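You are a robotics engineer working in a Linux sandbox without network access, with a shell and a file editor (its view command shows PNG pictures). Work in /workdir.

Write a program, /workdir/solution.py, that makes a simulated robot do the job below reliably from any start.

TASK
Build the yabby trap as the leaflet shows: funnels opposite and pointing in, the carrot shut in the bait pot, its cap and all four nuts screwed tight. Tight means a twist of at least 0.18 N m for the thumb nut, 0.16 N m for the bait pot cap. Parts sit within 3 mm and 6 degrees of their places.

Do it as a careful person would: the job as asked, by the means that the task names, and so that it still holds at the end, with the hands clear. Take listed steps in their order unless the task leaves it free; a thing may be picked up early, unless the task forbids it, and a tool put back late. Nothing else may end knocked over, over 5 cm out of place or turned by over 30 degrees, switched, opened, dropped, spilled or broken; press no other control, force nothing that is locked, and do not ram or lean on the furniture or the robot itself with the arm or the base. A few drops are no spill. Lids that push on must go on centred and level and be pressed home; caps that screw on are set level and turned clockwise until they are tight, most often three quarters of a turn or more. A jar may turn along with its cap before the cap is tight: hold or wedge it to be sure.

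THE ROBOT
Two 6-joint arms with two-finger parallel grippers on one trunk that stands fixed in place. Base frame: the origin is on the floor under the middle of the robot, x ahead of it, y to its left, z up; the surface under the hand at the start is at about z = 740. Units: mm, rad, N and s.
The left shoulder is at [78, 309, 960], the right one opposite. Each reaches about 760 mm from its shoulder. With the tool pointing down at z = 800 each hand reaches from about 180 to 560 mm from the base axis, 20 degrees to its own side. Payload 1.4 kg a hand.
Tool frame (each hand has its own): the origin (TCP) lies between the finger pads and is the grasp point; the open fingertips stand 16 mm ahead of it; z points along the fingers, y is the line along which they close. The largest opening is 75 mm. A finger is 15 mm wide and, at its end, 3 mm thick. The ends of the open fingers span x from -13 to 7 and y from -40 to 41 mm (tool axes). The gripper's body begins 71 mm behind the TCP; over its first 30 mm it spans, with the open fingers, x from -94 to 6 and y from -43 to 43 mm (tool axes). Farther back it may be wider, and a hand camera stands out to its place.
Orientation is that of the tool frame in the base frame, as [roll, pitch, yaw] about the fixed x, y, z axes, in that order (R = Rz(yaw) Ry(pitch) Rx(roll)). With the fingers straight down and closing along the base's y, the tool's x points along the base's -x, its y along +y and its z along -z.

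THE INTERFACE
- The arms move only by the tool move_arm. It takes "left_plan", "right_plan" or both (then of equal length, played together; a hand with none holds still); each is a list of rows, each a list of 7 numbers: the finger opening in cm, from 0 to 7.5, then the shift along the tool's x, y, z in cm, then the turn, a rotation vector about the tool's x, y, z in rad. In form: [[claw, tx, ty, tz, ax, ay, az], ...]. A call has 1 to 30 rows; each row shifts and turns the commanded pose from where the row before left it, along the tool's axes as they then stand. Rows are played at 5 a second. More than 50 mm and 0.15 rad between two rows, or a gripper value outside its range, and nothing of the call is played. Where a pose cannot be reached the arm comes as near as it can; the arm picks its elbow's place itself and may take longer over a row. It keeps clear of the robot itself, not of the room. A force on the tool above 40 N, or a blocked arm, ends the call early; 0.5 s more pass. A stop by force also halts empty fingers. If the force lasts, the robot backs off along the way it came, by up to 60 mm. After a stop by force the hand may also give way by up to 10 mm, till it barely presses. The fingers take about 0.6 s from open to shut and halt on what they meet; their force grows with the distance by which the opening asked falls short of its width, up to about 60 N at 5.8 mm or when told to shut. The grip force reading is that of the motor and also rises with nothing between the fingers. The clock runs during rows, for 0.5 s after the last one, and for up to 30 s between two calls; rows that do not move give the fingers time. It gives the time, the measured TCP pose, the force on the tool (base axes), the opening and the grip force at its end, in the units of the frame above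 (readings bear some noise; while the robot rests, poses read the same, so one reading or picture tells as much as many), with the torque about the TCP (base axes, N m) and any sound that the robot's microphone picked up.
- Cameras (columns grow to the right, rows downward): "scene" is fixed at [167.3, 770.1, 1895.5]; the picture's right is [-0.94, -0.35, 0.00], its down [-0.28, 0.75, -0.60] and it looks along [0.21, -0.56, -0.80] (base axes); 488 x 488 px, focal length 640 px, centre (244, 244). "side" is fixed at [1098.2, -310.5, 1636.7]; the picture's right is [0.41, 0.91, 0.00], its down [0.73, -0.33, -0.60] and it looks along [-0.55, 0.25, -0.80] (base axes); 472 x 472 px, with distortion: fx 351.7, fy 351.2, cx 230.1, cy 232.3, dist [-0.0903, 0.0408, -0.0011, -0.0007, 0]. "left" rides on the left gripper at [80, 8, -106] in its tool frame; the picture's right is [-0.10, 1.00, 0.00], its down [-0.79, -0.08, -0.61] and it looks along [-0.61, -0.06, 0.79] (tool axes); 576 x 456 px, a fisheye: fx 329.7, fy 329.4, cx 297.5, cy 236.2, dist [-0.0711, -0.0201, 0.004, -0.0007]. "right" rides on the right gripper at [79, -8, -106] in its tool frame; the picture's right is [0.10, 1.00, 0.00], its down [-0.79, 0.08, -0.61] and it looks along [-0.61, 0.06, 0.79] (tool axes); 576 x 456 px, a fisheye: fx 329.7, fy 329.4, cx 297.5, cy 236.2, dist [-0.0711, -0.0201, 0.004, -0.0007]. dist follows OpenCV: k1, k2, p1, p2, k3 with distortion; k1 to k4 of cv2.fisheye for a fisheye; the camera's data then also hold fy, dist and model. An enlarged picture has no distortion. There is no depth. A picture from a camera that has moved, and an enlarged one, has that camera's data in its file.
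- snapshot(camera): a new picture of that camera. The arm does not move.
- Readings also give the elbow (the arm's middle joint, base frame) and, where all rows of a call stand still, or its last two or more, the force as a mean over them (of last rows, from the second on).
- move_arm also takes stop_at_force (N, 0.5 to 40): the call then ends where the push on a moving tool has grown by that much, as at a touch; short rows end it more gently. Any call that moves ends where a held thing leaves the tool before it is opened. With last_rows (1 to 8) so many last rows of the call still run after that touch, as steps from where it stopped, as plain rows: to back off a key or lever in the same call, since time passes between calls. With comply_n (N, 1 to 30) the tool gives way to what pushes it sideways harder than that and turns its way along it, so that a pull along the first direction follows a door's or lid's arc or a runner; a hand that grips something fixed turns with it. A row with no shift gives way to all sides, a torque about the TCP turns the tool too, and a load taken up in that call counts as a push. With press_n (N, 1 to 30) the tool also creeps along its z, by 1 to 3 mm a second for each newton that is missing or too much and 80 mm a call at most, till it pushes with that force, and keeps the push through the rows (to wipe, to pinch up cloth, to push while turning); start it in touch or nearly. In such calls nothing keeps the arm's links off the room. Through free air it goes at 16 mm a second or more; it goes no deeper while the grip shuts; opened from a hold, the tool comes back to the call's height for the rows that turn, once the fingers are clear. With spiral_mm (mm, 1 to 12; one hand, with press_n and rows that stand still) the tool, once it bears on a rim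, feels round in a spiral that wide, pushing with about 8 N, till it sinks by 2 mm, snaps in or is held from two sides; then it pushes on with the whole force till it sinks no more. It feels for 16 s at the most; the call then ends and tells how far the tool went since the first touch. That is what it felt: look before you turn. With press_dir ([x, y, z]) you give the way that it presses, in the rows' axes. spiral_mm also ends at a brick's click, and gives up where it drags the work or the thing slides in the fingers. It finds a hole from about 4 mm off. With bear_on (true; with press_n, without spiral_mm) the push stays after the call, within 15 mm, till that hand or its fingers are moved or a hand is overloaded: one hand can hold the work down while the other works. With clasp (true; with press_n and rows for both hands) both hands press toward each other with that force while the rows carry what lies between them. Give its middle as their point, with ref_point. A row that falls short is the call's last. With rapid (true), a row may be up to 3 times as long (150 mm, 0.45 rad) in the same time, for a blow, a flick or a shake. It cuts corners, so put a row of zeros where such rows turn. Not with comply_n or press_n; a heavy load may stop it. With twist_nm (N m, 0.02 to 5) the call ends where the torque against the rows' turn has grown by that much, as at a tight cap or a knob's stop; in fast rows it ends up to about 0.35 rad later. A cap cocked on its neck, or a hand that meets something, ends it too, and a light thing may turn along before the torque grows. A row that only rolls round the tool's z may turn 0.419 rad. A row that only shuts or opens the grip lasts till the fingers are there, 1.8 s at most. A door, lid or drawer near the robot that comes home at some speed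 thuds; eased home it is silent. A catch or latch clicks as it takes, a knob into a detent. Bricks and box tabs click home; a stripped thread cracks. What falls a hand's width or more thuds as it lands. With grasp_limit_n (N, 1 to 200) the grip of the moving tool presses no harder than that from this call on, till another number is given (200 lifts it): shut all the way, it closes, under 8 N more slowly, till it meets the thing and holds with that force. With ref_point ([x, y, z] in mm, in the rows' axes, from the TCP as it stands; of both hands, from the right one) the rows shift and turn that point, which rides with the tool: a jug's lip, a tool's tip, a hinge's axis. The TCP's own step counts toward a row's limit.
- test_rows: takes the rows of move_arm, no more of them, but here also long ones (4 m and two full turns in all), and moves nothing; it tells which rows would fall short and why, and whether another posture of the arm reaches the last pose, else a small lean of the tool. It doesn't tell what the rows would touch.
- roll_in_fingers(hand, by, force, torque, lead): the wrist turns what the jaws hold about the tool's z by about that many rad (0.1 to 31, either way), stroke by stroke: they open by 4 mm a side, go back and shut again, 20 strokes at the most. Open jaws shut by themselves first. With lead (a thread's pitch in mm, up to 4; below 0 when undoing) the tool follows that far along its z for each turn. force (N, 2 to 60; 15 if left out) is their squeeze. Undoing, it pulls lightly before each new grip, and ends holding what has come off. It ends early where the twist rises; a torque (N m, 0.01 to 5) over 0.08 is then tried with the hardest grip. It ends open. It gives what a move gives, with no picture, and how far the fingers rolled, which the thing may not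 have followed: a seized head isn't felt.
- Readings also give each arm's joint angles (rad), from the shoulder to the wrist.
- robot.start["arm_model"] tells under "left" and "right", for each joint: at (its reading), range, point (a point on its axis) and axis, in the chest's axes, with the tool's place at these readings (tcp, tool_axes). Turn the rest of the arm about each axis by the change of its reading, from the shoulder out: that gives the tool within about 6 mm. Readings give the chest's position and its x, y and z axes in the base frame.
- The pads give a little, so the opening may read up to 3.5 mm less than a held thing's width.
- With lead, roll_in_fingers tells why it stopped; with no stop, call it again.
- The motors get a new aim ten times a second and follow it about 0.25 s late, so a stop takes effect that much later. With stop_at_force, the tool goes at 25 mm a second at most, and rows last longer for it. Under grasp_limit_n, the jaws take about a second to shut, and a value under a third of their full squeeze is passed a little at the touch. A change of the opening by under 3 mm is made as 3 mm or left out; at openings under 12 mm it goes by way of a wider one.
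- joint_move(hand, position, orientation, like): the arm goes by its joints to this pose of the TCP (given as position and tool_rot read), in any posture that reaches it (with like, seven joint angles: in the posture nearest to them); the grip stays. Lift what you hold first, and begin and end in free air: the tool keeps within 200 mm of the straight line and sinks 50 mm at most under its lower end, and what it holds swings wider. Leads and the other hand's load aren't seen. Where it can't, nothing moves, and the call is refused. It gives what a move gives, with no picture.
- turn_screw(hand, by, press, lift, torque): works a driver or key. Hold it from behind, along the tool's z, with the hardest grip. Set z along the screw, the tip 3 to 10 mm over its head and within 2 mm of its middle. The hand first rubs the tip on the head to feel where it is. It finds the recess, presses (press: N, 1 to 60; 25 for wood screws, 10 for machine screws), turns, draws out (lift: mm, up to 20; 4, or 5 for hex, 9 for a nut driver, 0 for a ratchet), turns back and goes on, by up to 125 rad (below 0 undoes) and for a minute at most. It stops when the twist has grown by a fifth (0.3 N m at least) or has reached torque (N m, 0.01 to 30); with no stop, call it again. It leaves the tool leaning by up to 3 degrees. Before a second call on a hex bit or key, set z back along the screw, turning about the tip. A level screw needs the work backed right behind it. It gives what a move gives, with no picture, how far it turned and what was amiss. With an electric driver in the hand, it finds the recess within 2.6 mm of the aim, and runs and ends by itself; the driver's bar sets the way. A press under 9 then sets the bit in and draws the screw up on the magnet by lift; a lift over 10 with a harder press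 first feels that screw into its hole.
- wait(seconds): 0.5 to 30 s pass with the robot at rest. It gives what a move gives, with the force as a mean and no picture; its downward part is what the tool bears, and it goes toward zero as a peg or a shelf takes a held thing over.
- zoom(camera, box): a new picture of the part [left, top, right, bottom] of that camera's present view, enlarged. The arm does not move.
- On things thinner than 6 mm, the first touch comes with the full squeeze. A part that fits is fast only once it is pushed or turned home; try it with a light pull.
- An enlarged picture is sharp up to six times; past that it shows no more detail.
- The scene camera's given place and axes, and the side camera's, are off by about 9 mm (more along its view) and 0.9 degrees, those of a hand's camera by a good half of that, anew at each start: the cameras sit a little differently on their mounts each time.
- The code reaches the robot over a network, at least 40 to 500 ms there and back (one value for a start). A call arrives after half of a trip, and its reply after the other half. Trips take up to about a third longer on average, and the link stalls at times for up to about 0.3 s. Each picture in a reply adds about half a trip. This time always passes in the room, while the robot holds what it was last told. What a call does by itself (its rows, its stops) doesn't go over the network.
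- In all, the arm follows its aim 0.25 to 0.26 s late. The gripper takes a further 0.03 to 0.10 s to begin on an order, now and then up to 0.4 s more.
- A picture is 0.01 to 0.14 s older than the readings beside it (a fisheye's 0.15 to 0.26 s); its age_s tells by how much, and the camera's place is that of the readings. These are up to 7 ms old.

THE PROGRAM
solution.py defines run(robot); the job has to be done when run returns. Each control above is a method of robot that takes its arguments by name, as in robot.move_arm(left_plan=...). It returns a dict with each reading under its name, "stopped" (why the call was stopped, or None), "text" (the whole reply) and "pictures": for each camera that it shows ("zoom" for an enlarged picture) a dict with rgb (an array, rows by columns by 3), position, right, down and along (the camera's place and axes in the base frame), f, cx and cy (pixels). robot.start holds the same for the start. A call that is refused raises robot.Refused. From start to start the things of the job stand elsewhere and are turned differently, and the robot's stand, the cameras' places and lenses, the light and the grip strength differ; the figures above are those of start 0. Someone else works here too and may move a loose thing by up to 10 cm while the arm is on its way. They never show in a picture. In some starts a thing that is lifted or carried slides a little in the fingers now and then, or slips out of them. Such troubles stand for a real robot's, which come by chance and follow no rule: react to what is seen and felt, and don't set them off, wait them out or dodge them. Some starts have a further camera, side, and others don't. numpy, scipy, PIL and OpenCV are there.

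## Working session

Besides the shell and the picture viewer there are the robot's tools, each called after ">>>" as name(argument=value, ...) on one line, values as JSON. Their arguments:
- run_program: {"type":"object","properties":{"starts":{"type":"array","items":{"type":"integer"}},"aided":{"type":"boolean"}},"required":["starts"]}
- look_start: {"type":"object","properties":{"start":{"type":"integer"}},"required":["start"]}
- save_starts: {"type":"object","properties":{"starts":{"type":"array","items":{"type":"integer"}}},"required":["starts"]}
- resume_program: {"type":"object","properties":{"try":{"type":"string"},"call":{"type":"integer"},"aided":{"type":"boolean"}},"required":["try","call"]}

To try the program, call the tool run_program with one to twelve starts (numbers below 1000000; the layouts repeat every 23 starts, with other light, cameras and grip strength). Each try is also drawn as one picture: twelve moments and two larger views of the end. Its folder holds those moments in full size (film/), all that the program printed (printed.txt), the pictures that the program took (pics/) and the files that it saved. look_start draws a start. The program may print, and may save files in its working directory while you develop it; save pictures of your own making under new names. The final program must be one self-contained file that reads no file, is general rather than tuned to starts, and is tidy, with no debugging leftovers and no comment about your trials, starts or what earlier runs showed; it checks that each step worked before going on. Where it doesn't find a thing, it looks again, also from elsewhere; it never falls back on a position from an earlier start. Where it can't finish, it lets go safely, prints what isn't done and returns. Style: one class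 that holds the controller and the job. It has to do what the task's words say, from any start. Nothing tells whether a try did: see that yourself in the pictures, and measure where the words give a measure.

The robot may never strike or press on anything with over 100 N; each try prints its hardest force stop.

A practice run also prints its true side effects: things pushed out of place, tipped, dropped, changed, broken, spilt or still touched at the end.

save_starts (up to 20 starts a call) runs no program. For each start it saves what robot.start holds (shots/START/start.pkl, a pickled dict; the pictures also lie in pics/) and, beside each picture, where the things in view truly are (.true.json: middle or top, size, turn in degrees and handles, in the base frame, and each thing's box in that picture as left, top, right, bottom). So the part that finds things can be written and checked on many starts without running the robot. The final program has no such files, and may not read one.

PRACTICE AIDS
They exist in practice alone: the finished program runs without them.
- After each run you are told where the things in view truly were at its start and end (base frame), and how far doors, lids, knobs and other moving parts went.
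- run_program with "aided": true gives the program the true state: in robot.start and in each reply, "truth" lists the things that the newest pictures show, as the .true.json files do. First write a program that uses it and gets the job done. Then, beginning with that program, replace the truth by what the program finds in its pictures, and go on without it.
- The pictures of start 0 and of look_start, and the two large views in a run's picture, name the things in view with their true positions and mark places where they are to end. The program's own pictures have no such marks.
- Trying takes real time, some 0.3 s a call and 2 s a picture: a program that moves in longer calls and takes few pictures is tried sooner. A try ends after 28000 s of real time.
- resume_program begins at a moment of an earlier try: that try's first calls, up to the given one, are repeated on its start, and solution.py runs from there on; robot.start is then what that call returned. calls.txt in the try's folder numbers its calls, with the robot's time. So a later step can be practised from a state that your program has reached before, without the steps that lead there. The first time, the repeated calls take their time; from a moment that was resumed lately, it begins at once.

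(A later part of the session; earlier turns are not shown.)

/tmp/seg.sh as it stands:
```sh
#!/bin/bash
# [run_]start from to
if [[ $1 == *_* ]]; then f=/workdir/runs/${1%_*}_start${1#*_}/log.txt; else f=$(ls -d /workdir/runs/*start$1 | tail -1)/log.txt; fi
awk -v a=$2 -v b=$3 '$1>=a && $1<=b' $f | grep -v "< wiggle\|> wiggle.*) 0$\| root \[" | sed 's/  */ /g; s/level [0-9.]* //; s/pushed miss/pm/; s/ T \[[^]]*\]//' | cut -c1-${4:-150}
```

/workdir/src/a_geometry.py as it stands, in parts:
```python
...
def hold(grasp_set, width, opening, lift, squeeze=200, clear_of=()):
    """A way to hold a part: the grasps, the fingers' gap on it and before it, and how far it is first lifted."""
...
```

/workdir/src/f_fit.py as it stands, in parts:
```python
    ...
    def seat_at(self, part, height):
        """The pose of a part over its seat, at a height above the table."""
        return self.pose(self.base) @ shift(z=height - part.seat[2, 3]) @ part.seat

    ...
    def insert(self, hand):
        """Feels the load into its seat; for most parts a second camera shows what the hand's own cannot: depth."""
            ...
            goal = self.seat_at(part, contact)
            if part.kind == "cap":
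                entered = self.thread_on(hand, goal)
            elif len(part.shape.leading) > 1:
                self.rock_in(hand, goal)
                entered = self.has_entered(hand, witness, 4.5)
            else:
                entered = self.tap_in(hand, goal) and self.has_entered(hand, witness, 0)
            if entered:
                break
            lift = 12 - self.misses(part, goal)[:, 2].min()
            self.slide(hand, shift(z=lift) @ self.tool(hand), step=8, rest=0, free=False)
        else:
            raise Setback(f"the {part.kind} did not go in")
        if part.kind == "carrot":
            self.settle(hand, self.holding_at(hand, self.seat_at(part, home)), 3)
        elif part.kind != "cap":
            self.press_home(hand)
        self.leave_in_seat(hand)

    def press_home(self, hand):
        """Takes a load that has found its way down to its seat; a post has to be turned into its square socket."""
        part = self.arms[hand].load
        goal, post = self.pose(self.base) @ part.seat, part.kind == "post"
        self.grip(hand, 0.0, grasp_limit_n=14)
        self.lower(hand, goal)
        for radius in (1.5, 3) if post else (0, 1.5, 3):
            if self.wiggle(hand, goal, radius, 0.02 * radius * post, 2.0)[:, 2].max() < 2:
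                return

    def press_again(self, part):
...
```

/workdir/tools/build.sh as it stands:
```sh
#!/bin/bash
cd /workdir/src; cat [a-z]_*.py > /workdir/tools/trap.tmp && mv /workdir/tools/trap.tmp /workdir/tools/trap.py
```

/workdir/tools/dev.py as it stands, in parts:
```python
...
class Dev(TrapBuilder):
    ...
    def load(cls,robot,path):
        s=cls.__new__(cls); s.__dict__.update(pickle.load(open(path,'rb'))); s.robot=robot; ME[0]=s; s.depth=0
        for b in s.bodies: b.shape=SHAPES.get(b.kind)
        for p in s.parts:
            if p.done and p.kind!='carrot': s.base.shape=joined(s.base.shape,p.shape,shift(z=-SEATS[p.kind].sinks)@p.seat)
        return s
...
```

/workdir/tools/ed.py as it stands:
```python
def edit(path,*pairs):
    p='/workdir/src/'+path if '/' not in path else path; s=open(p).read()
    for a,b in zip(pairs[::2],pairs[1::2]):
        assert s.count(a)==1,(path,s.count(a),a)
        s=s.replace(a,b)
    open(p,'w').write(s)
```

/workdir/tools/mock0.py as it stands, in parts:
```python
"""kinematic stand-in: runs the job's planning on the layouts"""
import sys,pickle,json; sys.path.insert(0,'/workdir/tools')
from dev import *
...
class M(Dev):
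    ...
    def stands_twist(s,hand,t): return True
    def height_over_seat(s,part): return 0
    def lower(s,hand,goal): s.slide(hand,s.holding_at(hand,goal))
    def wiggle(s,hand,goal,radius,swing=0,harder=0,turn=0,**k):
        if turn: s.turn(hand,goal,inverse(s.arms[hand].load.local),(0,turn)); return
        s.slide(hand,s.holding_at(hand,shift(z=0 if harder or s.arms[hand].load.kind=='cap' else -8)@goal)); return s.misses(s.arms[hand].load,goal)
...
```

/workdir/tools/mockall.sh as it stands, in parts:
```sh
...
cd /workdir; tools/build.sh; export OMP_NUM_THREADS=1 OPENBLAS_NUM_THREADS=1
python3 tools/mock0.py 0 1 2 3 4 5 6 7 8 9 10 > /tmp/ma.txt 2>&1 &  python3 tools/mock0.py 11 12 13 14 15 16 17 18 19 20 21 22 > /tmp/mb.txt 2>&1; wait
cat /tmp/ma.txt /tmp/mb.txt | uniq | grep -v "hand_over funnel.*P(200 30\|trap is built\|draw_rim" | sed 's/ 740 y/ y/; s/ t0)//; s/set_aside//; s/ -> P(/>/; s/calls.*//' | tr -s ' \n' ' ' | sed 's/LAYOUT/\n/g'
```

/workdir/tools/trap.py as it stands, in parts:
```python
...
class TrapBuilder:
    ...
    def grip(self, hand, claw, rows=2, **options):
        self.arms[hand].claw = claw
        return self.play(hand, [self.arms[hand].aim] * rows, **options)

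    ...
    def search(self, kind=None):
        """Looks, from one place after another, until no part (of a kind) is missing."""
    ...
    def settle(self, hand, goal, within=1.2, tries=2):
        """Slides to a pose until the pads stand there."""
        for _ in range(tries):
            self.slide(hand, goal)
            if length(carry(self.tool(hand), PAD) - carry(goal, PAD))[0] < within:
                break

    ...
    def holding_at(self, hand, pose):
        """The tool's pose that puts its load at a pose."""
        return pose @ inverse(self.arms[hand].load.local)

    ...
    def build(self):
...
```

```bash
cd /workdir; cat > /tmp/n1.py <<'E'
import re,glob,sys,numpy as np
for f in sorted(sum([glob.glob('runs/%s_start*/log.txt'%r) for r in sys.argv[1:]],[])):
    T=open(f).read()
    for blk in T.split('> mount nut')[1:]:
        if '> insert' not in blk: continue
        ins=blk.split('> insert')[1]; scr=ins.split('> screw')[1] if '> screw' in ins else ''; ins=ins.split('> screw')[0]
        tilt=re.search(r'> go \w+ P\([^)]* t(\d+)\)',ins)
        ev=[]; L=ins.split('\n'); 
        for i,l in enumerate(L):
            if '> tap_in' in l: ev.append('|')
            if '< wiggle' in l: ev.append('%.1f'%float(re.search(r'\[(.*)\]',l)[1].split()[2]))
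            if '< is_caught' in l:
                P=[np.array(re.search(r'tcp \[([^\]]*)\]',x)[1].split(),float) for x in L[i-2:i]]
                ev.append('C%.1f'%np.hypot(*(P[0]-P[1])[:2]))
            if '< has_entered' in l: ev.append('E+' if 'True' in l else 'E-')
            if '> lower' in l: ev.append('L')
        n=len(re.findall(r'grip 0 ',scr))
        print(f[5:17],'t'+(tilt[1] if tilt else '?'),' '.join(ev),'strokes',n,'SETBACK' if 'SETBACK' in blk else '')
E
python3 /tmp/n1.py 046 048 049 050
```

```text
046_start341 t20 | -4.4 -4.9 C1.4 E+ L 1.8 strokes 13 
046_start341 t10 | -4.7 -6.7 C1.3 E+ L -0.5 strokes 11 
046_start341 t30 | -3.6 -4.6 C8.1 -3.7 -9.4 C1.5 E+ L -1.0 strokes 11 
049_start338 t44 | 0.5 -5.3 C1.4 E+ L -0.3 strokes 11 
050_start344 t0 | -0.5 -6.1 C1.6 E+ L -0.8 strokes 11 
050_start344 t10 | -5.9 C2.3 E+ L -0.0 strokes 11 
050_start344 t20 | -0.6 -6.3 C1.6 E+ L -0.6 strokes 11 
050_start344 t20 | -2.3 -6.2 C1.3 E+ L -0.5 strokes 11 
050_start347 t0 | -6.0 C1.8 E+ L -0.5 strokes 11 
050_start347 t10 | 0.1 -5.8 C1.7 E+ L -0.0 strokes 11 
050_start347 t10 | -6.4 C1.6 E+ L -0.3 strokes 11 
050_start347 t30 | -0.2 -1.1 C9.6 -4.0 -7.1 C2.0 E+ L -0.4 strokes 11 
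050_start350 t0 | -5.4 C1.3 E+ L 0.6 strokes 15 
050_start350 t9 | -0.6 -0.4 C6.9 0.1 -0.5 -0.3 0.0 -0.1 0.0 -5.7 C1.5 E+ L -1.1 strokes 11 
050_start350 t10 | -0.2 -0.7 C7.7 -0.4 -0.3 -0.0 -0.2 -0.1 -0.1 -0.3 0.3 0.3 -5.6 C1.5 E+ L -1.3 strokes 13 
050_start350 t30 | -4.7 -6.9 C1.2 E+ L -0.1 strokes 12 
050_start351 t0 | -0.4 -6.3 C1.5 E+ L -0.3 strokes 11 
050_start351 t10 | 0.7 0.7 C7.2 0.9 1.0 -5.1 C1.1 E+ L -0.1 strokes 11 
050_start351 t10 | -6.3 C2.4 E+ L -0.6 strokes 11 
050_start351 t10 | -5.9 C1.6 E+ L -0.4 strokes 11 
050_start352 t0 | 0.1 -5.4 C1.4 E+ L 0.1 strokes 11 
050_start352 t0 | -2.4 -7.6 C1.1 E+ L -1.8 strokes 11 
050_start352 t0 | -2.0 -2.2 C5.7 -1.6 -1.4 -1.7 -1.4 -1.4 -1.6 -1.3 -7.0 C1.4 E+ L -1.1 strokes 11 
050_start352 t10 | -1.1 -1.2 C2.3 E- | -1.3 -1.4 C4.4 E+ L 4.3 4.5 4.2 strokes 1 SETBACK
050_start353 t0 | -6.0 C1.9 E+ L 0.0 strokes 11 
050_start353 t10 | 0.6 -0.1 C4.2 E- | -5.0 C1.5 E+ L 0.2 strokes 11 
050_start353 t10  strokes 0 SETBACK
050_start353 t10 | -0.3 -0.2 C3.9 E+ L -0.4 strokes 11 
050_start353 t30 | -5.9 C1.6 E+ L -0.8 strokes 11 
050_start354 t0 | -0.3 -0.2 C10.7 -0.3 0.0 -0.3 -4.5 C3.1 E+ L 0.2 strokes 13 
050_start354 t10 | -0.4 -1.2 C3.7 E+ L -0.7 strokes 11 
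050_start354 t10 | -5.0 C1.7 E+ L 0.8 strokes 14 
050_start354 t10 | -5.7 C1.5 E+ L 0.6 strokes 11 
050_start355 t0 | 0.1 -0.3 C9.3 -2.6 -6.3 C1.4 E+ L -0.4 strokes 11 
050_start355 t0 | -5.6 C1.7 E+ L -0.3 strokes 11 
050_start355 t20 | -3.3 -5.8 C1.7 E+ L -0.6 strokes 11 
050_start355 t30 | -0.3 -6.4 C2.1 E+ L 0.2 strokes 11 
050_start356 t0 | 0.6 0.2 C7.3 -3.3 -5.3 C2.1 E+ L 0.2 strokes 11 
050_start356 t0 | -5.2 C2.8 E+ L -0.7 strokes 11 
050_start356 t10 | -3.6 -6.3 C1.9 E+ L -0.4 strokes 11 
050_start356 t30 | -5.7 C1.8 E+ L 0.0 strokes 12 
050_start357 t0 | -0.3 -6.1 C1.8 E+ L 0.0 strokes 11 
050_start357 t0 | -4.7 -6.6 C2.1 E+ L -0.4 strokes 13 
050_start357 t10 | -1.7 -6.7 C1.9 E+ L -0.2 strokes 11 
050_start357 t37 | -1.1 -2.2 C8.4 -1.1 -5.8 C2.7 E+ L -0.6 strokes 13 
050_start358 t0 | -3.9 -7.5 C1.8 E+ L -1.5 strokes 13 
050_start358 t10 | -6.0 C3.0 E+ L -1.4 strokes 11 
050_start358 t10 | -5.6 C1.7 E+ L -0.3 strokes 11 
050_start358 t30 | -6.5 C1.9 E+ L -1.6 strokes 13 
050_start359 t0 | -6.9 C2.2 E+ L -0.5 strokes 17 
050_start359 t10 | -5.4 C1.7 E+ L 0.1 strokes 11 
050_start359 t10 | -6.8 C1.5 E+ L -1.5 strokes 11 
050_start359 t10 | 0.7 0.3 C2.7 E+ L 0.3 strokes 17 
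```

```bash
cd /workdir; cat > /tmp/e2.py <<'E'
import sys; sys.path.insert(0,'/workdir/tools')
from ed import edit
edit('src/f_fit.py',
'''            if entered:
                break
            lift = 12''',
'''            if entered and part.kind not in ("cap", "carrot"):
                entered = self.press_home(hand) < 3 or part.kind != "nut"
            if entered:
                break
            self.grip(hand, 0.0, grasp_limit_n=self.arms[hand].hold.squeeze)
            lift = 12''',
'''            self.settle(hand, self.holding_at(hand, self.seat_at(part, home)), 3)
        elif part.kind != "cap":
            self.press_home(hand)
''',
'''            self.settle(hand, self.holding_at(hand, self.seat_at(part, home)), 3)
''',
'''        """Takes a load that has found its way down to its seat; a post has to be turned into its square socket."""
''',
'''        """Takes a load that has found its way down to its seat, and gives the height that is left.

        A post has to be turned into its square socket.
        """
''',
'''            if self.wiggle(hand, goal, radius, 0.02 * radius * post, 2.0)[:, 2].max() < 2:
                return
''',
'''            height = self.wiggle(hand, goal, radius, 0.02 * radius * post, 2.0)[:, 2].max()
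            if height < 2:
                break
        return height
''')
edit('tools/mock0.py','''    def height_over_seat(s,part): return 0
''','''    def height_over_seat(s,part): return 0
    def is_caught(s,hand): return True
''')
E
python3 /tmp/e2.py; tools/build.sh; grep -n "^def hold" -A8 src/a_geometry.py; python3 /tmp/x5.py 050 | cut -c1-220
```

```text
491:def hold(grasp_set, width, opening, lift, squeeze=200, clear_of=()):
492-    """A way to hold a part: the grasps, the fingers' gap on it and before it, and how far it is first lifted."""
493-    poses, costs = grasp_set
494-    hands = np.vstack([hand_balls(hand, opening) for hand in SIDE])
495-    room = np.min([room_between(clear_of, carry_balls(poses @ shift(z=-back), hands)) for back in (0, 30, 60)], 0)
496-    return SimpleNamespace(grasps=poses[room > 6], costs=(costs + 3 / room)[room > 6], width=width, opening=opening,
497-                           lift=lift, squeeze=squeeze)
498-
499-
nut 0 n 17 match 0.89 taps [1, 1, 1, 1, 1, 1, 9, 1, 5, 2, 1, 2, 1, 1, 1, 1, 1] bad 0
nut 10 n 22 match 0.97 taps [1, 1, 1, 8, 11, 4, 1, 1, 2, 2, 0, 1, 1, 1, 1, 1, 1, 1, 1, 1, 1, 1] bad 2
nut 20 n 3 match 0.99 taps [1, 1, 1] bad 0
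nut 30 n 6 match 0.93 taps [2, 1, 1, 1, 1, 1] bad 0
nut 37 n 1 match 0.93 taps [3] bad 0
post 20 n 13 match 0.84 taps [1, 1, 1, 1, 1, 1, 1, 1, 1, 1, 3, 1, 1] bad 0
post 30 n 16 match 0.78 taps [1, 1, 1, 1, 1, 1, 1, 1, 1, 1, 1, 1, 1, 1, 1, 1] bad 0
post 37 n 5 match 0.79 taps [1, 1, 1, 1, 1] bad 0
post 44 n 4 match 0.84 taps [1, 1, 1, 1] bad 0
post 50 n 7 match 0.83 taps [1, 1, 1, 1, 1, 1, 1] bad 0
post 56 n 3 match 0.85 taps [1, 1, 1] bad 0
cap 0 n 12 match 0.63 taps [1, 1, 1, 1, 1, 1, 1, 1, 1, 1, 1, 1] bad 0
{'run': '050_344', 'kind': 'mesh', 'hand': 'l', 'tilt': 37, 'at': (208, 16), 'taps': 0, 'tries': 3, 'bad': 0, 'call': 542} []
{'run': '050_352', 'kind': 'mesh', 'hand': 'l', 'tilt': 20, 'at': (215, 17), 'taps': 0, 'tries': 2, 'bad': 0, 'call': 307} []
{'run': '050_352', 'kind': 'nut', 'hand': 'l', 'tilt': 10, 'at': (442, 121), 'taps': 2, 'tries': 2, 'bad': 'the fingers missed the nut', 'call': 882} [0.9]
{'run': '050_353', 'kind': 'nut', 'hand': 'r', 'tilt': 10, 'at': (438, -111), 'taps': 2, 'tries': 2, 'bad': 0, 'call': 667} [0.97]
{'run': '050_353', 'kind': 'nut', 'hand': 'r', 'tilt': 10, 'at': (212, 113), 'taps': 0, 'tries': 0, 'bad': 'the nut slipped out of the fingers', 'call': 790} []
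```

```bash
cd /workdir; /tmp/seg.sh 050_344 542 600 140 | grep -v "base match" | head -70; /tmp/seg.sh 050_352 307 345 140 | grep -v "base match" | head -40
```

```text
 542 837 > insert right
 542 837 > go right P(209 -40 993 y-90 t44) P(209 -40 968 y-90 t44) P(209 -40 862 y-90 t44)
 542 837 > rest left
 544 842 < rest True 
 545 845 > view left [mesh wall@209,17 base@320,16] [208.3 15.8 862. ] [200 450] [P(209 -40 968 y-90 t44) P(209 -40 862 y-90 t44)]
 546 851 < view True 
 546 851 > aim_at right P(208 16 874 y-90 t0) [left]
 547 851 fit 738 left mesh wall match 0.88 n 56 surprise 0.8 stout -0.7 move [ 0.1 0.4 0.3 -0.6 -0.2 0.2]
 548 851 fit 740 left mesh wall match 0.94 n 63 surprise 0.9 stout -0.2 move [ 0.1 0.1 -0. -0.1 0.1 -0.1]
 549 851 fit 742 left mesh wall match 0.98 n 164 surprise 0.5 stout 0.3 move [ 0. -0.3 0. 0.4 0. 0.5]
 550 853 > aim_at right P(208 16 862 y-90 t0) [left right]
 551 853 fit 744 left mesh wall match 0.92 n 50 surprise 0.8 stout -0.2 move [-0. 0.4 0.1 -0.6 -0.6 -0.7]
 552 853 fit 746 left mesh wall match 0.94 n 72 surprise 2.0 stout -0.3 move [-0. 0.9 -0.1 -1.7 0.1 -1.6]
 553 853 fit 748 left mesh wall match 0.99 n 176 surprise 2.4 stout -0.4 move [-0. -0.5 -0.2 1. 0. 1. ]
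 554 853 fit 750 right mesh wall match 0.92 n 55 surprise 1.5 stout 0.4 move [-0.1 -0.3 -0.1 0.4 -0.4 0.5]
 555 853 fit 752 right mesh wall match 0.98 n 195 surprise 1.3 stout 0.1 move [-0. 0. -0.1 -0.3 -0.1 0. ]
 556 853 fit 754 right mesh wall match 0.95 n 127 surprise 1.1 stout 0.2 move [-0. -0.1 -0. 0.6 -0.1 0. ]
 556 853 > rock_in right P(209 17 862 y-90 t0)
 557 856 pm [1.7 0.7 1.3] r tcp [210.7 -37.5 968.5] lag [ 3 3 7 -7 -2 4] F [0.5, -0.1, 1.6] gap 2.5 59.6
 557 856 > wiggle right P(209 17 862 y-90 t0) 0 0.00
 558 856 pm [ 1. -1.7 -0.2] r tcp [210.1 -39.9 968.5] lag [ 2 -8 9 24 5 0] F [1.4, 2.0, 1.4] gap 2.5 59.9
 558 856 > wiggle right P(209 17 862 y-90 t0) 2 0.01
 559 863 pm [-0.2 -2.4 -1.3] r tcp [208.9 -40.6 966.8] lag [-5 -5 7 17 14 5] F [0.8, 2.8, 0.0] gap 2.5 60.5
 559 863 > wiggle right P(209 17 862 y-90 t0) 3.50 0.02
 560 869 pm [ 1.6 -1.6 0.2] r tcp [210.7 -39.8 966.8] lag [ -4 14 4 17 9 -10] F [-3.5, -1.4, 2.4] gap 2.5 60.1
 560 869 > wiggle right P(209 17 862 y-90 t0) 5 0.03
 561 876 pm [ 0.3 0.8 -2.9] r tcp [209.5 -37.4 963.7] lag [ 0 1 2 26 3 -2] F [-1.6, -1.9, -0.1] gap 2.5 60.2
 561 876 > has_entered right [left] 4.50
 561 876 > aim_at right P(209 17 862 y-90 t0) [left]
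 562 876 fit 756 left mesh wall match 0.91 n 43 surprise 1.8 stout 0.4 move [ 0.1 1.2 0.2 -2.2 0.7 2.2]
 563 876 fit 758 left mesh wall match 0.87 n 75 surprise 2.4 stout 0.6 move [-0.1 0.7 -0.1 -1.6 0.2 -0.2]
 564 876 fit 760 left mesh wall match 0.99 n 178 surprise 2.6 stout -0.1 move [-0.1 -0.2 -0.2 0.5 0.1 0.4]
 564 876 < has_entered False 
 565 878 pm [ 0.4 1. -0.3] r tcp [210.3 -36.5 981.9] lag [ -5 -16 -11 10 -11 0] F [0.5, 0.4, 0.8] gap 2.5 60.1
 566 879 > aim_at right P(208 16 862 y-90 t0) [left right]
 567 879 fit 762 left mesh wall match 0.84 n 52 surprise 1.3 stout -0.1 move [ 0. -0.5 -0. 0.5 0.5 -1.3]
 568 879 fit 764 left mesh wall match 0.91 n 77 surprise 2.8 stout -0.7 move [-0. 0.6 -0.2 -1.2 0.2 -1. ]
 569 879 fit 766 left mesh wall match 0.98 n 176 surprise 3.3 stout -0.5 move [ 0. -0.9 -0.1 1.9 0.3 1.7]
 570 879 fit 768 right mesh wall match 0.91 n 56 surprise 2.0 stout 0.3 move [-0.1 -0.6 0.1 0.5 -0.3 1.1]
 571 879 fit 770 right mesh wall match 0.99 n 191 surprise 0.8 stout 0.4 move [-0. -0. 0. 0.6 -0. -0.1]
 572 879 fit 772 right mesh wall match 0.95 n 133 surprise 1.6 stout 0.3 move [-0. -0.1 0. 1. -0.1 0.1]
 572 879 > rock_in right P(209 17 862 y-90 t0)
 573 882 pm [ 2.1 -0.8 1. ] r tcp [211.7 -38.5 966.5] lag [ -4 -18 9 -12 -16 10] F [1.9, 2.7, 1.0] gap 2.5 60.5
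 573 882 > wiggle right P(209 17 862 y-90 t0) 0 0.00
 574 883 pm [ 1.4 -1.4 0.3] r tcp [210.9 -39.1 966.7] lag [ 4 -5 12 20 2 10] F [3.1, 1.1, 1.9] gap 2.5 59.7
 574 883 > wiggle right P(209 17 862 y-90 t0) 2 0.01
 575 889 pm [ 2.1 -1.9 -0.4] r tcp [211.7 -39.6 966.2] lag [-3 -5 9 24 8 3] F [-0.5, 0.4, 0.5] gap 2.5 59.9
 575 889 > wiggle right P(209 17 862 y-90 t0) 3.50 0.02
 576 896 pm [ 3.6 -0.6 -0. ] r tcp [213.1 -38.3 966.2] lag [ -4 5 10 20 4 -12] F [-2.4, -1.4, 3.9] gap 2.5 60.1
 576 896 > wiggle right P(209 17 862 y-90 t0) 5 0.03
 577 902 pm [ 2.4 -0.1 0.5] r tcp [212. -37.8 966.3] lag [ 4 5 12 17 -4 -9] F [-1.9, -3.0, 2.4] gap 2.5 60.1
 577 902 > has_entered right [left] 4.50
 577 902 > aim_at right P(209 17 862 y-90 t0) [left]
 578 902 fit 774 left mesh wall match 0.87 n 49 surprise 1.4 stout -0.6 move [-0.1 -0.6 0.1 0.7 0.1 -1.4]
 579 902 fit 776 left mesh wall match 0.94 n 80 surprise 2.2 stout -0.9 move [-0.1 0.9 -0.2 -1.5 0. -0.3]
 580 902 fit 778 left mesh wall match 0.98 n 176 surprise 2.5 stout -0.5 move [ 0.1 -1.2 -0.1 2.6 0.2 0.7]
 580 902 < has_entered False 
 581 904 pm [-0.1 0.4 -1. ] r tcp [212.1 -37.5 982.3] lag [ 0 -19 -10 8 -7 1] F [-0.7, 0.7, -0.5] gap 2.5 60.1
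 582 905 > aim_at right P(209 16 862 y-90 t0) [left right]
 583 905 fit 780 left mesh wall match 0.91 n 53 surprise 1.3 stout -0.6 move [ 0.3 -0.3 -0. 1.2 0.9 -0.2]
 584 905 fit 782 left mesh wall match 0.94 n 75 surprise 1.9 stout -0.4 move [-0.1 0.3 -0.1 0.3 0.1 -0.3]
 585 905 fit 784 left mesh wall match 0.99 n 174 surprise 1.8 stout -0.2 move [-0. -0.1 -0.1 0.1 0.1 0.2]
 586 905 fit 786 right mesh wall match 0.93 n 55 surprise 1.1 stout -0.4 move [-0. -0.1 0.1 0. -0.2 0.3]
 587 905 fit 788 right mesh wall match 0.99 n 199 surprise 1.2 stout -0.3 move [-0. 0. 0.1 -0.2 -0.2 0. ]
 588 905 fit 790 right mesh wall match 0.96 n 131 surprise 1.1 stout -0.3 move [-0. 0. 0. 0.2 -0.1 -0.1]
 588 905 > rock_in right P(209 17 862 y-90 t0)
 589 908 pm [ 1.3 0.6 -2.2] r tcp [210.9 -35.7 964.1] lag [ 1 -9 9 -6 -16 7] F [0.9, -1.2, 1.5] gap 2.5 60.2
 589 908 > wiggle right P(209 17 862 y-90 t0) 0 0.00
 590 909 pm [ 0.1 -1.7 -3.7] r tcp [209.7 -38. 960. ] lag [ -2 -15 10 22 2 6] F [2.0, 2.5, 1.7] gap 2.5 60.7
 590 909 > has_entered right [left] 4.50
 307 526 < fetch mesh wall@514,291 
 307 526 > insert left
 307 526 > go left P(215 21 991 y89 t20) P(215 21 966 y89 t20) P(215 21 860 y89 t20)
 308 533 > view right [mesh wall@217,15 base@326,14] [215. 17.3 862. ] [200 450] [P(215 21 966 y89 t20) P(215 21 860 y89 t20)]
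 309 538 < view True 
 309 538 > aim_at left P(215 17 874 y-91 t0) [right]
 310 538 fit 388 right mesh wall match 0.94 n 52 surprise 2.4 stout -0.1 move [ 0.1 1.4 0.7 -1.2 -0.5 -4.7]
 311 538 fit 390 right mesh wall match 0.97 n 104 surprise 4.6 stout -3.7 move [ 0. -0.3 0.2 -0.3 -0.6 -0.4]
 312 538 fit 392 right mesh wall match 0.98 n 57 surprise 2.7 stout -0.8 move [-0.1 0. -0. -0.4 -0.6 0. ]
 313 540 > aim_at left P(215 18 862 y-91 t0) [right left]
 314 540 fit 394 right mesh wall match 0.95 n 53 surprise 0.6 stout 0.4 move [-0.1 0.3 -0.2 -0.8 -0.3 0.1]
 315 540 fit 396 right mesh wall match 0.96 n 104 surprise 4.1 stout -2.4 move [ 0.1 -0.4 0.2 0.1 -0.4 -0.4]
 316 540 fit 398 right mesh wall match 0.98 n 54 surprise 2.7 stout -0.2 move [-0. 0. -0.1 0.2 -0.3 0.1]
 317 540 fit 400 left mesh wall match 0.89 n 49 surprise 3.7 stout -1.0 move [-0. 0. -0.4 0.2 0.7 -0.1]
 318 540 fit 402 left mesh wall match 0.96 n 149 surprise 3.8 stout -0.6 move [ 0. 0.1 -0.3 -0.2 0.1 -0.1]
 319 540 fit 404 left mesh wall match 0.97 n 165 surprise 3.0 stout -0.7 move [-0. 0. -0.2 -0.3 -0.1 -0.1]
 319 540 > rock_in left P(215 17 862 y-91 t0)
 320 544 pm [0.5 0. 1.8] l tcp [215.9 20.1 970.5] lag [ -2 -14 14 -16 0 2] F [1.5, -2.6, 0.3] gap 2.4 55.0
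 320 544 > wiggle left P(215 17 862 y-91 t0) 0 0.00
 321 545 pm [-1.6 2.9 -3.3] l tcp [213.9 22.9 967.2] lag [ 0 5 15 0 -1 -7] F [-1.0, 1.8, -0.2] gap 2.4 54.5
 321 545 > wiggle left P(215 17 862 y-91 t0) 2 0.01
 322 551 pm [-0.3 1.8 -2.6] l tcp [215.2 21.9 964.6] lag [-8 13 19 4 -2 -6] F [0.0, -3.0, 6.0] gap 2.6 54.9
 322 551 > wiggle left P(215 17 862 y-91 t0) 3.50 0.02
 323 558 pm [-1. 0.5 -2.4] l tcp [214.5 20.5 962.2] lag [-10 14 28 8 2 2] F [0.2, -2.7, 6.3] gap 2.6 55.4
 323 558 > has_entered left [right] 4.50
 323 558 > aim_at left P(215 17 862 y-91 t0) [right]
 324 558 fit 406 right mesh wall match 0.92 n 46 surprise 2.4 stout 0.1 move [-0.4 2.8 -0. -3.3 -1.1 0.2]
 325 558 fit 408 right mesh wall match 0.97 n 97 surprise 5.5 stout -4.6 move [ 0.4 -0.3 0.1 0.6 0.3 -0.1]
 326 558 fit 410 right mesh wall match 0.94 n 57 surprise 3.8 stout -1.6 move [-0.1 0.1 -0.1 0.5 -0.4 0.2]
 326 558 < has_entered False 
 327 560 pm [-0.6 -0.5 0. ] l tcp [213.4 20. 988.3] lag [ 0 -16 -1 0 3 -1] F [-0.4, -0.3, -1.9] gap 2.6 55.0
 328 562 > aim_at left P(216 18 862 y-92 t0) [right left]
 329 562 fit 412 right mesh wall match 0.93 n 54 surprise 2.2 stout 0.3 move [ 0.2 0.5 0.2 -2.9 0.9 0.1]
 330 562 fit 414 right mesh wall match 0.96 n 104 surprise 3.6 stout -2.3 move [-0. -0.4 0.1 0. -0.4 -0.3]
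 331 562 fit 416 right mesh wall match 0.97 n 55 surprise 2.0 stout -0.3 move [-0.1 -0. -0. -0.2 -0.4 0. ]
 332 562 fit 418 left mesh wall match 0.88 n 49 surprise 2.5 stout -0.9 move [ 0. 0. -0.3 -0.1 0.1 -0.1]
 333 562 fit 420 left mesh wall match 0.96 n 147 surprise 3.4 stout -0.6 move [ 0.1 0.1 -0.3 -0.1 0.1 -0.1]
 334 562 fit 422 left mesh wall match 0.98 n 176 surprise 2.6 stout -0.5 move [-0. 0. -0.2 -0.2 -0. -0.1]
 334 562 > rock_in left P(215 17 862 y-91 t0)
 335 565 pm [-1.3 -1.5 1.5] l tcp [214.4 18.9 970. ] lag [ 1 -2 11 -8 -6 -3] F [1.5, -0.1, 1.1] gap 2.6 55.5
```

```bash
cd /workdir; ls runs/050_start352/*.pkl | tr '\n' ' '; cat > solution.py <<'E'
import sys; sys.path.insert(0,'/workdir/tools')
from dev import *
def run(robot):
    s=Dev.load(robot,'/workdir/runs/050_start352/s867.pkl'); s.build()
E
sed -n 1,348p src/a_geometry.py
```

```text
runs/050_start352/s119.pkl runs/050_start352/s168.pkl runs/050_start352/s200.pkl runs/050_start352/s230.pkl runs/050_start352/s267.pkl runs/050_start352/s299.pkl runs/050_start352/s349.pkl runs/050_start352/s387.pkl runs/050_start352/s425.pkl runs/050_start352/s472.pkl runs/050_start352/s514.pkl runs/050_start352/s56.pkl runs/050_start352/s625.pkl runs/050_start352/s735.pkl runs/050_start352/s867.pkl runs/050_start352/s98.pkl """Builds the yabby trap with two soft arms and the cameras on their hands.

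One Kalman filter holds the errors of both arms, the mounts of the cameras and the place of
every part; it is fed by fitting edge models of the parts to pictures.  The base is drawn into
the reach of both arms.  Each part is then picked, measured in the hand, felt into its seat and
checked in a picture.  Lengths are in mm, angles in rad, forces in N.
"""
import contextlib
import itertools
import math
import re
from types import SimpleNamespace

import cv2
import numpy as np
from scipy.optimize import linear_sum_assignment
from scipy.sparse.csgraph import dijkstra

PI = math.pi
TABLE = 740.0


# ------------------------------------------------------------------ rigid motions

def spin(axis, angle):
    """Pose(s) turned about the x (0), y (1) or z (2) axis."""
    angle = np.asarray(angle, float)
    pose = np.tile(np.eye(4), angle.shape + (1, 1))
    i, j = (axis + 1) % 3, (axis + 2) % 3
    pose[..., i, i] = pose[..., j, j] = np.cos(angle)
    pose[..., j, i] = np.sin(angle)
    pose[..., i, j] = -np.sin(angle)
    return pose


def shift(x=0.0, y=0.0, z=0.0):
    """Pose(s) shifted along the axes."""
    x, y, z = np.broadcast_arrays(x, y, z)
    pose = np.tile(np.eye(4), x.shape + (1, 1))
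    pose[..., 0, 3], pose[..., 1, 3], pose[..., 2, 3] = x, y, z
    return pose


def inverse(pose):
    return np.linalg.inv(pose)


def motion(vector):
    """The pose of a rotation vector and a shift."""
    pose = shift(*vector[3:])
    pose[:3, :3] = cv2.Rodrigues(np.array(vector[:3], float))[0]
    return pose


def twist(pose):
    """The rotation vector and the shift of a pose."""
    turn = pose[:3, :3]
    axis = np.array([turn[2, 1] - turn[1, 2], turn[0, 2] - turn[2, 0], turn[1, 0] - turn[0, 1]]) / 2
    sine = np.linalg.norm(axis)
    angle = math.atan2(sine, (np.trace(turn) - 1) / 2)
    axis = axis * angle / max(sine, 1e-12) if angle < 3 else cv2.Rodrigues(turn)[0].ravel()
    return np.r_[axis, pose[:3, 3]]


def adjoint(pose):
    """Carries a twist from a body's own axes into those that its pose is given in."""
    turn = pose[:3, :3]
    return np.block([[turn, np.zeros((3, 3))], [np.cross(pose[:3, 3], turn.T).T, turn]])


def carry(pose, points):
    """Points given in a body's axes, in the axes that its pose(s) is given in."""
    return np.asarray(points, float) @ np.swapaxes(pose[..., :3, :3], -1, -2) + pose[..., None, :3, 3]


def heading(pose):
    return math.atan2(pose[1, 0], pose[0, 0])


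def wrap(angle, period=2 * PI):
    return (angle + period / 2) % period - period / 2


def length(vectors):
    return np.sqrt((np.asarray(vectors) ** 2).sum(-1))


def on_table(x, y, yaw=0.0):
    return shift(x, y, TABLE) @ spin(2, yaw)


def between(start, goal, steps, braking=1):
    """Poses on the straight way to a goal; with a braking over 1 they close up toward it."""
    turn, way = twist(inverse(start) @ goal)[:3], goal[:3, 3] - start[:3, 3]
    return np.array([shift(*(way * part)) @ start @ motion(np.r_[turn * part, 0, 0, 0])
                     for part in 1 - np.linspace(1, 0, steps + 1)[1:] ** braking])


# ------------------------------------------------------------------ the arms

SIDE = {"left": 1, "right": -1}
OTHER = {"left": "right", "right": "left"}
DOWN = spin(1, PI)
UPPER_ARM, FOREARM, FOREARM_BEND = 264.0, math.hypot(245, 60), math.atan2(60, 245)
FLANGE_TO_TOOL = np.array([44.0, 0.0, 166.3])
LOWEST = np.array([-2.583, -1.536, FOREARM_BEND + 0.15, -1.536, 0.035, -2.059])
HIGHEST = np.array([3.019, 2.059, 3.054, 1.536, 3.107, 2.059])
STIFFNESS = np.array([80.0, 80.0, 80.0, 10.0, 10.0, 10.0]) * 1000
FRICTION_LAG = np.array([5.0, 10.5, 5.0, 5.0, 6.0, 5.5]) / 1000
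LEVERS = np.array([450, 450, 350, 220, 170, 110])
PLAY = 0.0011
# Typical values and spreads of a joint's offset, play, flex by torque, and backlash by way and by load.
JOINT_ERRORS = np.array([[0] * 6, [0] * 6, [0, 0.7, 1, 6, 3, 0], [-2.3, -0.5, -0.3, 0, -0.7, -0.4],
                         [0, 0, 0, 1, 0.7, 0]]) / 1000
JOINT_SPREADS = np.array([[16] * 6, [PLAY * 1000] * 6, [0.01, 0.7, 1, 4, 4, 0.01], [1.2] + [0.5] * 5,
                          [0.01, 0.01, 0.01, 1, 1, 0.01]]) / 1000
LINK_WEIGHTS = ((1, (0, 0, 130), 15.0), (2, (-50, 0, 120), 10.0), (3, (0, 0, 40), 4.5),
                (4, (0, 0, 20), 4.0), (5, (0, 0, 70), 7.5))


def links(hand, joints):
    """Poses of the six links and of the tool."""
    side, q = SIDE[hand], np.moveaxis(np.asarray(joints, float), -1, 0)
    steps = (shift(60, 300 * side, 960) @ spin(2, -side * q[0]), shift(20) @ spin(1, q[1]),
             shift(z=UPPER_ARM) @ spin(1, q[2]), shift(-60, 0, 245) @ spin(1, q[3]),
             shift(z=74) @ spin(0, side * (PI / 2 - q[4])), spin(2, -side * q[5]), shift(*FLANGE_TO_TOOL))
    return list(itertools.accumulate(steps, np.matmul))


def solve(hand, tool):
    """Joint angles for tool pose(s), and how far they stay inside their limits."""
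    side, turn = SIDE[hand], tool[..., :3, :3]
    wrist = tool[..., :3, 3] - turn @ FLANGE_TO_TOOL - [60, 300 * side, 960]
    bearing = np.arctan2(wrist[..., 1], wrist[..., 0])
    local = spin(2, -bearing)[..., :3, :3] @ turn
    pitch = wrap(np.arctan2(local[..., 0, 2], local[..., 2, 2]) - 2.5) + 2.5
    lean = -np.arcsin(np.clip(local[..., 1, 2], -1, 1))
    rest = (spin(0, -lean) @ spin(1, -pitch))[..., :3, :3] @ local
    roll = np.arctan2(rest[..., 1, 0], rest[..., 0, 0])
    out = length(wrist[..., :2]) - 20 - 74 * np.sin(pitch)
    up = wrist[..., 2] - 74 * np.cos(pitch)
    cosine = (out ** 2 + up ** 2 - UPPER_ARM ** 2 - FOREARM ** 2) / (2 * UPPER_ARM * FOREARM)
    bend = np.arccos(np.clip(cosine, -1, 1))
    shoulder = np.arctan2(out, up) - np.arctan2(FOREARM * np.sin(bend), UPPER_ARM + FOREARM * np.cos(bend))
    elbow = bend + FOREARM_BEND
    joints = np.stack([-side * bearing, shoulder, elbow, pitch - shoulder - elbow,
                       PI / 2 - side * lean, -side * roll], -1)
    return joints, np.minimum(joints - LOWEST, HIGHEST - joints).min(-1)


def strain(joints):
    """The cost of a rolled wrist and of a stretched elbow, with which the arm would swing."""
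    return 0.1 * np.abs(joints[..., 5]) + 4 * np.maximum(1 - joints[..., 2], 0) ** 2


def out_from(hand, pose):
    """How far pose(s) lie from the upright axis of a shoulder."""
    return length(pose[..., :2, 3] - [60, 300 * SIDE[hand]])


def joint_twists(hand, frames):
    """Column by column, the twist that each joint gives to the tool, in the room's axes."""
    side = SIDE[hand]
    axes = np.stack([sign * frame[..., :3, k] for frame, k, sign in
                     zip(frames, (2, 1, 1, 1, 0, 2), (-side, 1, 1, 1, -side, -side))], -1)
    points = np.stack([frame[..., :3, 3] for frame in frames[:6]], -1)
    return np.concatenate([axes, np.cross(points, axes, axis=-2)], -2)


def point_rates(twists, point):
    """How a point moves with each of the twists (3 rows)."""
    return np.cross(twists[..., :3, :], point[..., None], axis=-2) + twists[..., 3:, :]


def own_weight(hand, frames):
    """The torque of the arm's weight on each joint, in N m."""
    twists, torque = joint_twists(hand, frames), 0.0
    for link, centre, weight in LINK_WEIGHTS:
        rising = point_rates(twists, carry(frames[link], [centre])[..., 0, :])[..., 2, :]
        torque = torque - weight * rising * (np.arange(6) <= link)
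    return torque / 1000


def chain(start, end, radius, spacing=None):
    """Balls (x, y, z, radius) along a line."""
    count = int(length(np.subtract(end, start)) / (spacing or radius)) + 2
    return np.c_[np.linspace(start, end, count), np.full(count, radius)]


FINGER_Z = np.array([14.9, 5.0, -12.0, -25.0, -40.0, -52.0, -62.0])
FINGER_THICKNESS = np.array([1.75, 3.44, 6.34, 11.63, 17.79, 22.43, 22.71])


def finger_balls():
    """Balls that fill the finger on the tool's +y side when the hand is shut."""
    rows = [[(x, 0.4, 14.8, 1.2) for x in (-5, 6.8)]]
    for z, radius, back in ((12.5, 2.2, -8), (8, 2.5, -13), (3, 2.9, -18), (-3, 3.3, -24), (-10, 4, -31),
                            (-18, 5.5, -40), (-28, 8, -53), (-40, 11, -76), (-54, 13, -104)):
        rows.append(chain((8 - radius, radius - 0.6, z), (back + radius, radius - 0.6, z), radius, 2.4 * radius))
    return np.vstack(rows)


FINGER = finger_balls()
PALM = np.vstack([chain((x, -38, -86), (x, 38, -86), 17, 26) for x in (-10, -33, -56, -79)]
                 + [chain((-44, 0, -115), (-44, 0, -190), 34)])
CAMERA = np.vstack([chain((x, 0, z), (x, 16, z), 8, 17) for x, z in ((88, -108), (95, -117), (86, -124))]
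                   + [chain((76, 8, -120), (-10, 0, -133), 8, 16)])
ARM = ((1, chain((0, 0, 150), (0, 0, 264), 48)), (2, chain((-45, 0, 0), (-60, 0, 245), 46)),
       (3, np.array([[-45.0, 0, 74, 42], [0, 0, 74, 40]])))


def hand_balls(hand, gap):
    """Balls that fill a hand, in the tool's axes; the camera's come last."""
    finger = FINGER + [0, gap / 2, 0, 0]
    return np.vstack([finger, finger * [1, -1, 1, 1], PALM, CAMERA * [1, SIDE[hand], 1, 1]])


def rough_hand_balls(hand, gap):
    """A few large balls that hold a hand."""
    return np.array([[0, 0, 4, gap / 2 + 14], [-15, 0, -25, gap / 2 + 24], [-25, 0, -72, gap / 2 + 38],
                     [-75, 0, -72, gap / 2 + 38], [-44, 0, -140, 42], [-44, 0, -190, 40],
                     [88, 8 * SIDE[hand], -116, 22], [50, 0, -125, 20], [15, 0, -130, 20]])


def above_table(hand, gap, tools):
    """At which tool poses a hand stays off the table."""
    balls = hand_balls(hand, gap)
    return (tools[..., 2, :3] @ balls[:, :3].T - balls[:, 3]).min(-1) + tools[..., 2, 3] > TABLE + 1.5


def carry_balls(pose, balls):
    centres = carry(pose, balls[..., :3])
    return np.concatenate([centres, np.broadcast_to(balls[..., 3:], centres.shape[:-1] + (1,))], -1)


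def arm_balls(hand, joints, tool_balls):
    frames = links(hand, joints)
    return np.concatenate([carry_balls(frames[link], balls) for link, balls in ARM + ((6, tool_balls),)], -2)


# ------------------------------------------------------------------ shapes of the parts

SLABS = np.array([[1, 0, 0], [0, 1, 0], [0, 0, 1], [0.7071, 0.7071, 0], [0.7071, -0.7071, 0]])
ROD_SPAN, ROD_TOP, POST_HEIGHT, WALL_LENGTH, WALL_HEIGHT = 112.0, 142.0, 112.0, 210.0, 105.0
POT_TOP, SOCKET_FLOOR, SOCKET_DEPTH, RIM_THICKNESS, GRIP_HEIGHT = 46.2, 10.0, 6.0, 6.5, 36.0
POST_TOP = SOCKET_FLOOR + POST_HEIGHT
QUARTERS = spin(2, np.arange(4) * PI / 2)
CORNERS = QUARTERS @ shift(ROD_SPAN, ROD_SPAN)
SLOTS = QUARTERS @ shift(0, -ROD_SPAN, 16)
RACK_SLOTS = shift(0, np.array([-79.0, -25.0, 29.0, 83.0]), 8) @ spin(0, 0.04)


def block(low, high, pose=np.eye(4)):
    """A solid: its pose, and its half widths across the five SLABS."""
    half = np.subtract(high, low) / 2
    return pose @ shift(*np.add(low, half)), np.r_[half, [(half[0] + half[1]) * 0.7071] * 2]


def drum(radius, bottom, top, pose=np.eye(4)):
    return pose @ shift(z=(bottom + top) / 2), np.array([radius, radius, (top - bottom) / 2, radius, radius])


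def circle(radius, count=24):
    angles = np.arange(count) * 2 * PI / count
    return np.c_[np.cos(angles), np.sin(angles)] * radius * (1 + (PI / count) ** 2 / 3)


def rectangle(half_x, half_y=None):
    return np.array([[1, 1], [-1, 1], [-1, -1], [1, -1]]) * [half_x, half_y or half_x]


def prism(outline, bottom, top, pose=np.eye(4), creases="", parts="tbv"):
    """Edges of a prism whose outline has the material on its left.

    An edge is five rows: its two ends, the normals of its two faces, and whether it also shows
    between two lit faces.  The letters name the top, the bottom and the upright edges.
    """
    edges, count = [], len(outline)
    along = np.roll(outline, -1, 0) - outline
    normals = np.c_[along[:, 1], -along[:, 0], np.zeros(count)] / length(along)[:, None]
    for i in range(count):
        here, there = outline[i], outline[(i + 1) % count]
        for part, start, end, face in (("t", (*here, top), (*there, top), (0, 0, 1)),
                                       ("b", (*here, bottom), (*there, bottom), (0, 0, -1)),
                                       ("v", (*here, bottom), (*here, top), normals[i - 1])):
            hollow = part == "v" and np.cross(normals[i - 1], normals[i])[2] < 0
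            if part in parts and not hollow:
                edges.append([*carry(pose, [start, end]), pose[:3, :3] @ normals[i], pose[:3, :3] @ face,
                              [part in creases] * 3])
    return edges


def shape(edges, solids, colour=None, weight=0.0, leading=((0, 0, 0),)):
    """The model of a part: edges to see it by, solids and balls that fill it, and the points that enter first."""
    balls = []
    for pose, half in solids:
        radius = min(max(half[:3].min(), 7.0), 14.0)
        axes = [np.linspace(-span, span, int(span / radius + 1.9)) for span in np.maximum(half[:3] - radius, 0)]
        centres = carry(pose, list(itertools.product(*axes)))
        balls.append(np.c_[centres, np.full(len(centres), radius)])
    return SimpleNamespace(edges=np.array(edges, float), solids=solids, colour=colour, weight=weight,
                           leading=np.array(leading, float),
                           balls=np.vstack(balls) if balls else np.zeros((0, 4)))


def joined(whole, part, pose):
    """A shape with another one added at a pose."""
    edges = part.edges.copy()
    edges[:, :2], edges[:, 2:4] = carry(pose, edges[:, :2]), edges[:, 2:4] @ pose[:3, :3].T
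    solids = whole.solids + [(pose @ solid, half) for solid, half in part.solids]
    return shape(np.vstack([whole.edges, edges]), solids)


def base_shape():
    edges = (prism(rectangle(127), 0, 16, creases="t") + prism(rectangle(100)[::-1], 6, 16, creases="t", parts="t")
             + prism(circle(21.6), 22, POT_TOP, parts="tv")
             + prism(circle(17.6)[::-1], 6, POT_TOP, creases="t", parts="t"))
    solids = [drum(21.6, 0, POT_TOP), block((-100, -100, 0), (100, 100, 6))]
    for quarter, corner in zip(QUARTERS, CORNERS):
        edges += prism(circle(3, 12), 22, ROD_TOP - 1, corner, parts="v")
        edges += prism(circle(2, 8), 0, ROD_TOP, corner, creases="t", parts="t")
        solids += [block((100, -127, 0), (127, 127, 16), quarter), drum(3, 16, ROD_TOP, corner)]
    return shape(edges, solids)


def post_shape():
    face = [(11, -2.5, 0), (6, -2.5, 0), (6, 2.5, 0), (11, 2.5, 0), (11, 11, 0)]
    outline = carry(QUARTERS, face).reshape(-1, 3)[:, :2]
    edges = (prism(outline, 0, POST_HEIGHT, creases="tb")
             + prism(rectangle(3.5)[::-1], 0, POST_HEIGHT, creases="tb", parts="tb"))
    return shape(edges, [block((-11, -11, 0), (11, 11, POST_HEIGHT))], weight=1.0)


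def wall_shape(funnel):
    solids = [block((-WALL_LENGTH / 2, -2, 0), (WALL_LENGTH / 2, 2, WALL_HEIGHT))]
    if funnel:
        solids.append(drum(35, 0, 20, shift(z=WALL_HEIGHT / 2) @ spin(0, -PI / 2)))
    return shape(prism(rectangle(WALL_LENGTH / 2, 1.75), 0, WALL_HEIGHT), solids, "green", 0.5,
                 [(end * WALL_LENGTH / 2, 0, 0) for end in (-1, 1)])


def rack_shape():
    """The rack, which is seen by the four walls that stand in it."""
    edges = [edge for slot in RACK_SLOTS for edge in prism(rectangle(WALL_LENGTH / 2, 1.75), 0, WALL_HEIGHT, slot)]
    solids = [block((-85, -102, 0), (85, 106, 8))] + [block((x, -95, 8), (x + 20, 99, 28)) for x in (-82, 62)]
    return shape(edges, solids, "green")
```

>>> resume_program(try="runs/050_start352", call=867)

```text
start 352: the program ran to its end; ended at 1927 s after 129 calls; force stops 0; side effects: none; picture: runs/051_start352/film.png
truly, at the start (base frame, mm): yabby trap base middle [573.0, 49.0, 811.0], turned -97.0 degrees; corner post middle [593.0, 548.0, 796.0], turned -85.0 degrees; mesh wall middle [519.0, 238.0, 800.0], turned -4.0 degrees; corner post middle [398.0, 469.0, 796.0], turned -81.0 degrees; mesh wall middle [523.0, 292.0, 800.0], turned -4.0 degrees; corner post middle [463.0, 466.0, 796.0], turned -130.0 degrees; funnel wall middle [527.0, 355.0, 800.0], turned -4.0 degrees; corner post middle [528.0, 506.0, 796.0], turned -104.0 degrees; funnel wall middle [531.0, 409.0, 800.0], turned -4.0 degrees; carrot chunk middle [584.0, -427.0, 764.0], turned 130.0 degrees; top rim middle [663.0, -255.0, 764.0], turned -89.0 degrees; thumb nut middle [420.0, -177.0, 746.0], turned 24.0 degrees; thumb nut middle [379.0, 56.0, 746.0], turned -157.0 degrees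; thumb nut middle [272.0, -194.0, 746.0], turned 66.0 degrees; thumb nut middle [384.0, -335.0, 746.0], turned 134.0 degrees; bait pot cap middle [468.0, -329.0, 752.0], turned 106.0 degrees
truly, at the end (base frame, mm): yabby trap base middle [330.0, 15.0, 811.0], turned -91.0 degrees; corner post middle [444.0, 125.0, 806.0], turned -92.0 degrees; mesh wall middle [441.0, 13.0, 808.0], turned -91.0 degrees; corner post middle [215.0, -94.0, 806.0], turned -90.0 degrees; mesh wall middle [218.0, 18.0, 808.0], turned -91.0 degrees; corner post middle [220.0, 129.0, 806.0], turned 177.0 degrees; funnel wall middle [326.0, -87.0, 808.0], turned -1.0 degrees; corner post middle [439.0, -100.0, 806.0], turned 175.0 degrees; funnel wall middle [332.0, 118.0, 808.0], turned 179.0 degrees; top rim middle [331.0, 15.0, 886.0], turned -1.0 degrees; thumb nut middle [220.0, 129.0, 876.0], turned -149.0 degrees; thumb nut middle [444.0, 124.0, 876.0], turned 140.0 degrees; thumb nut middle [439.0, -100.0, 876.0], turned -14.0 degrees; thumb nut middle [215.0, -95.0, 876.0], turned 171.0 degrees; bait pot cap middle [330.0, 15.0, 791.0], turned 99.0 degrees; wall rack middle [525.0, 319.0, 755.0], turned -4.0 degrees
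The trap is built.
```

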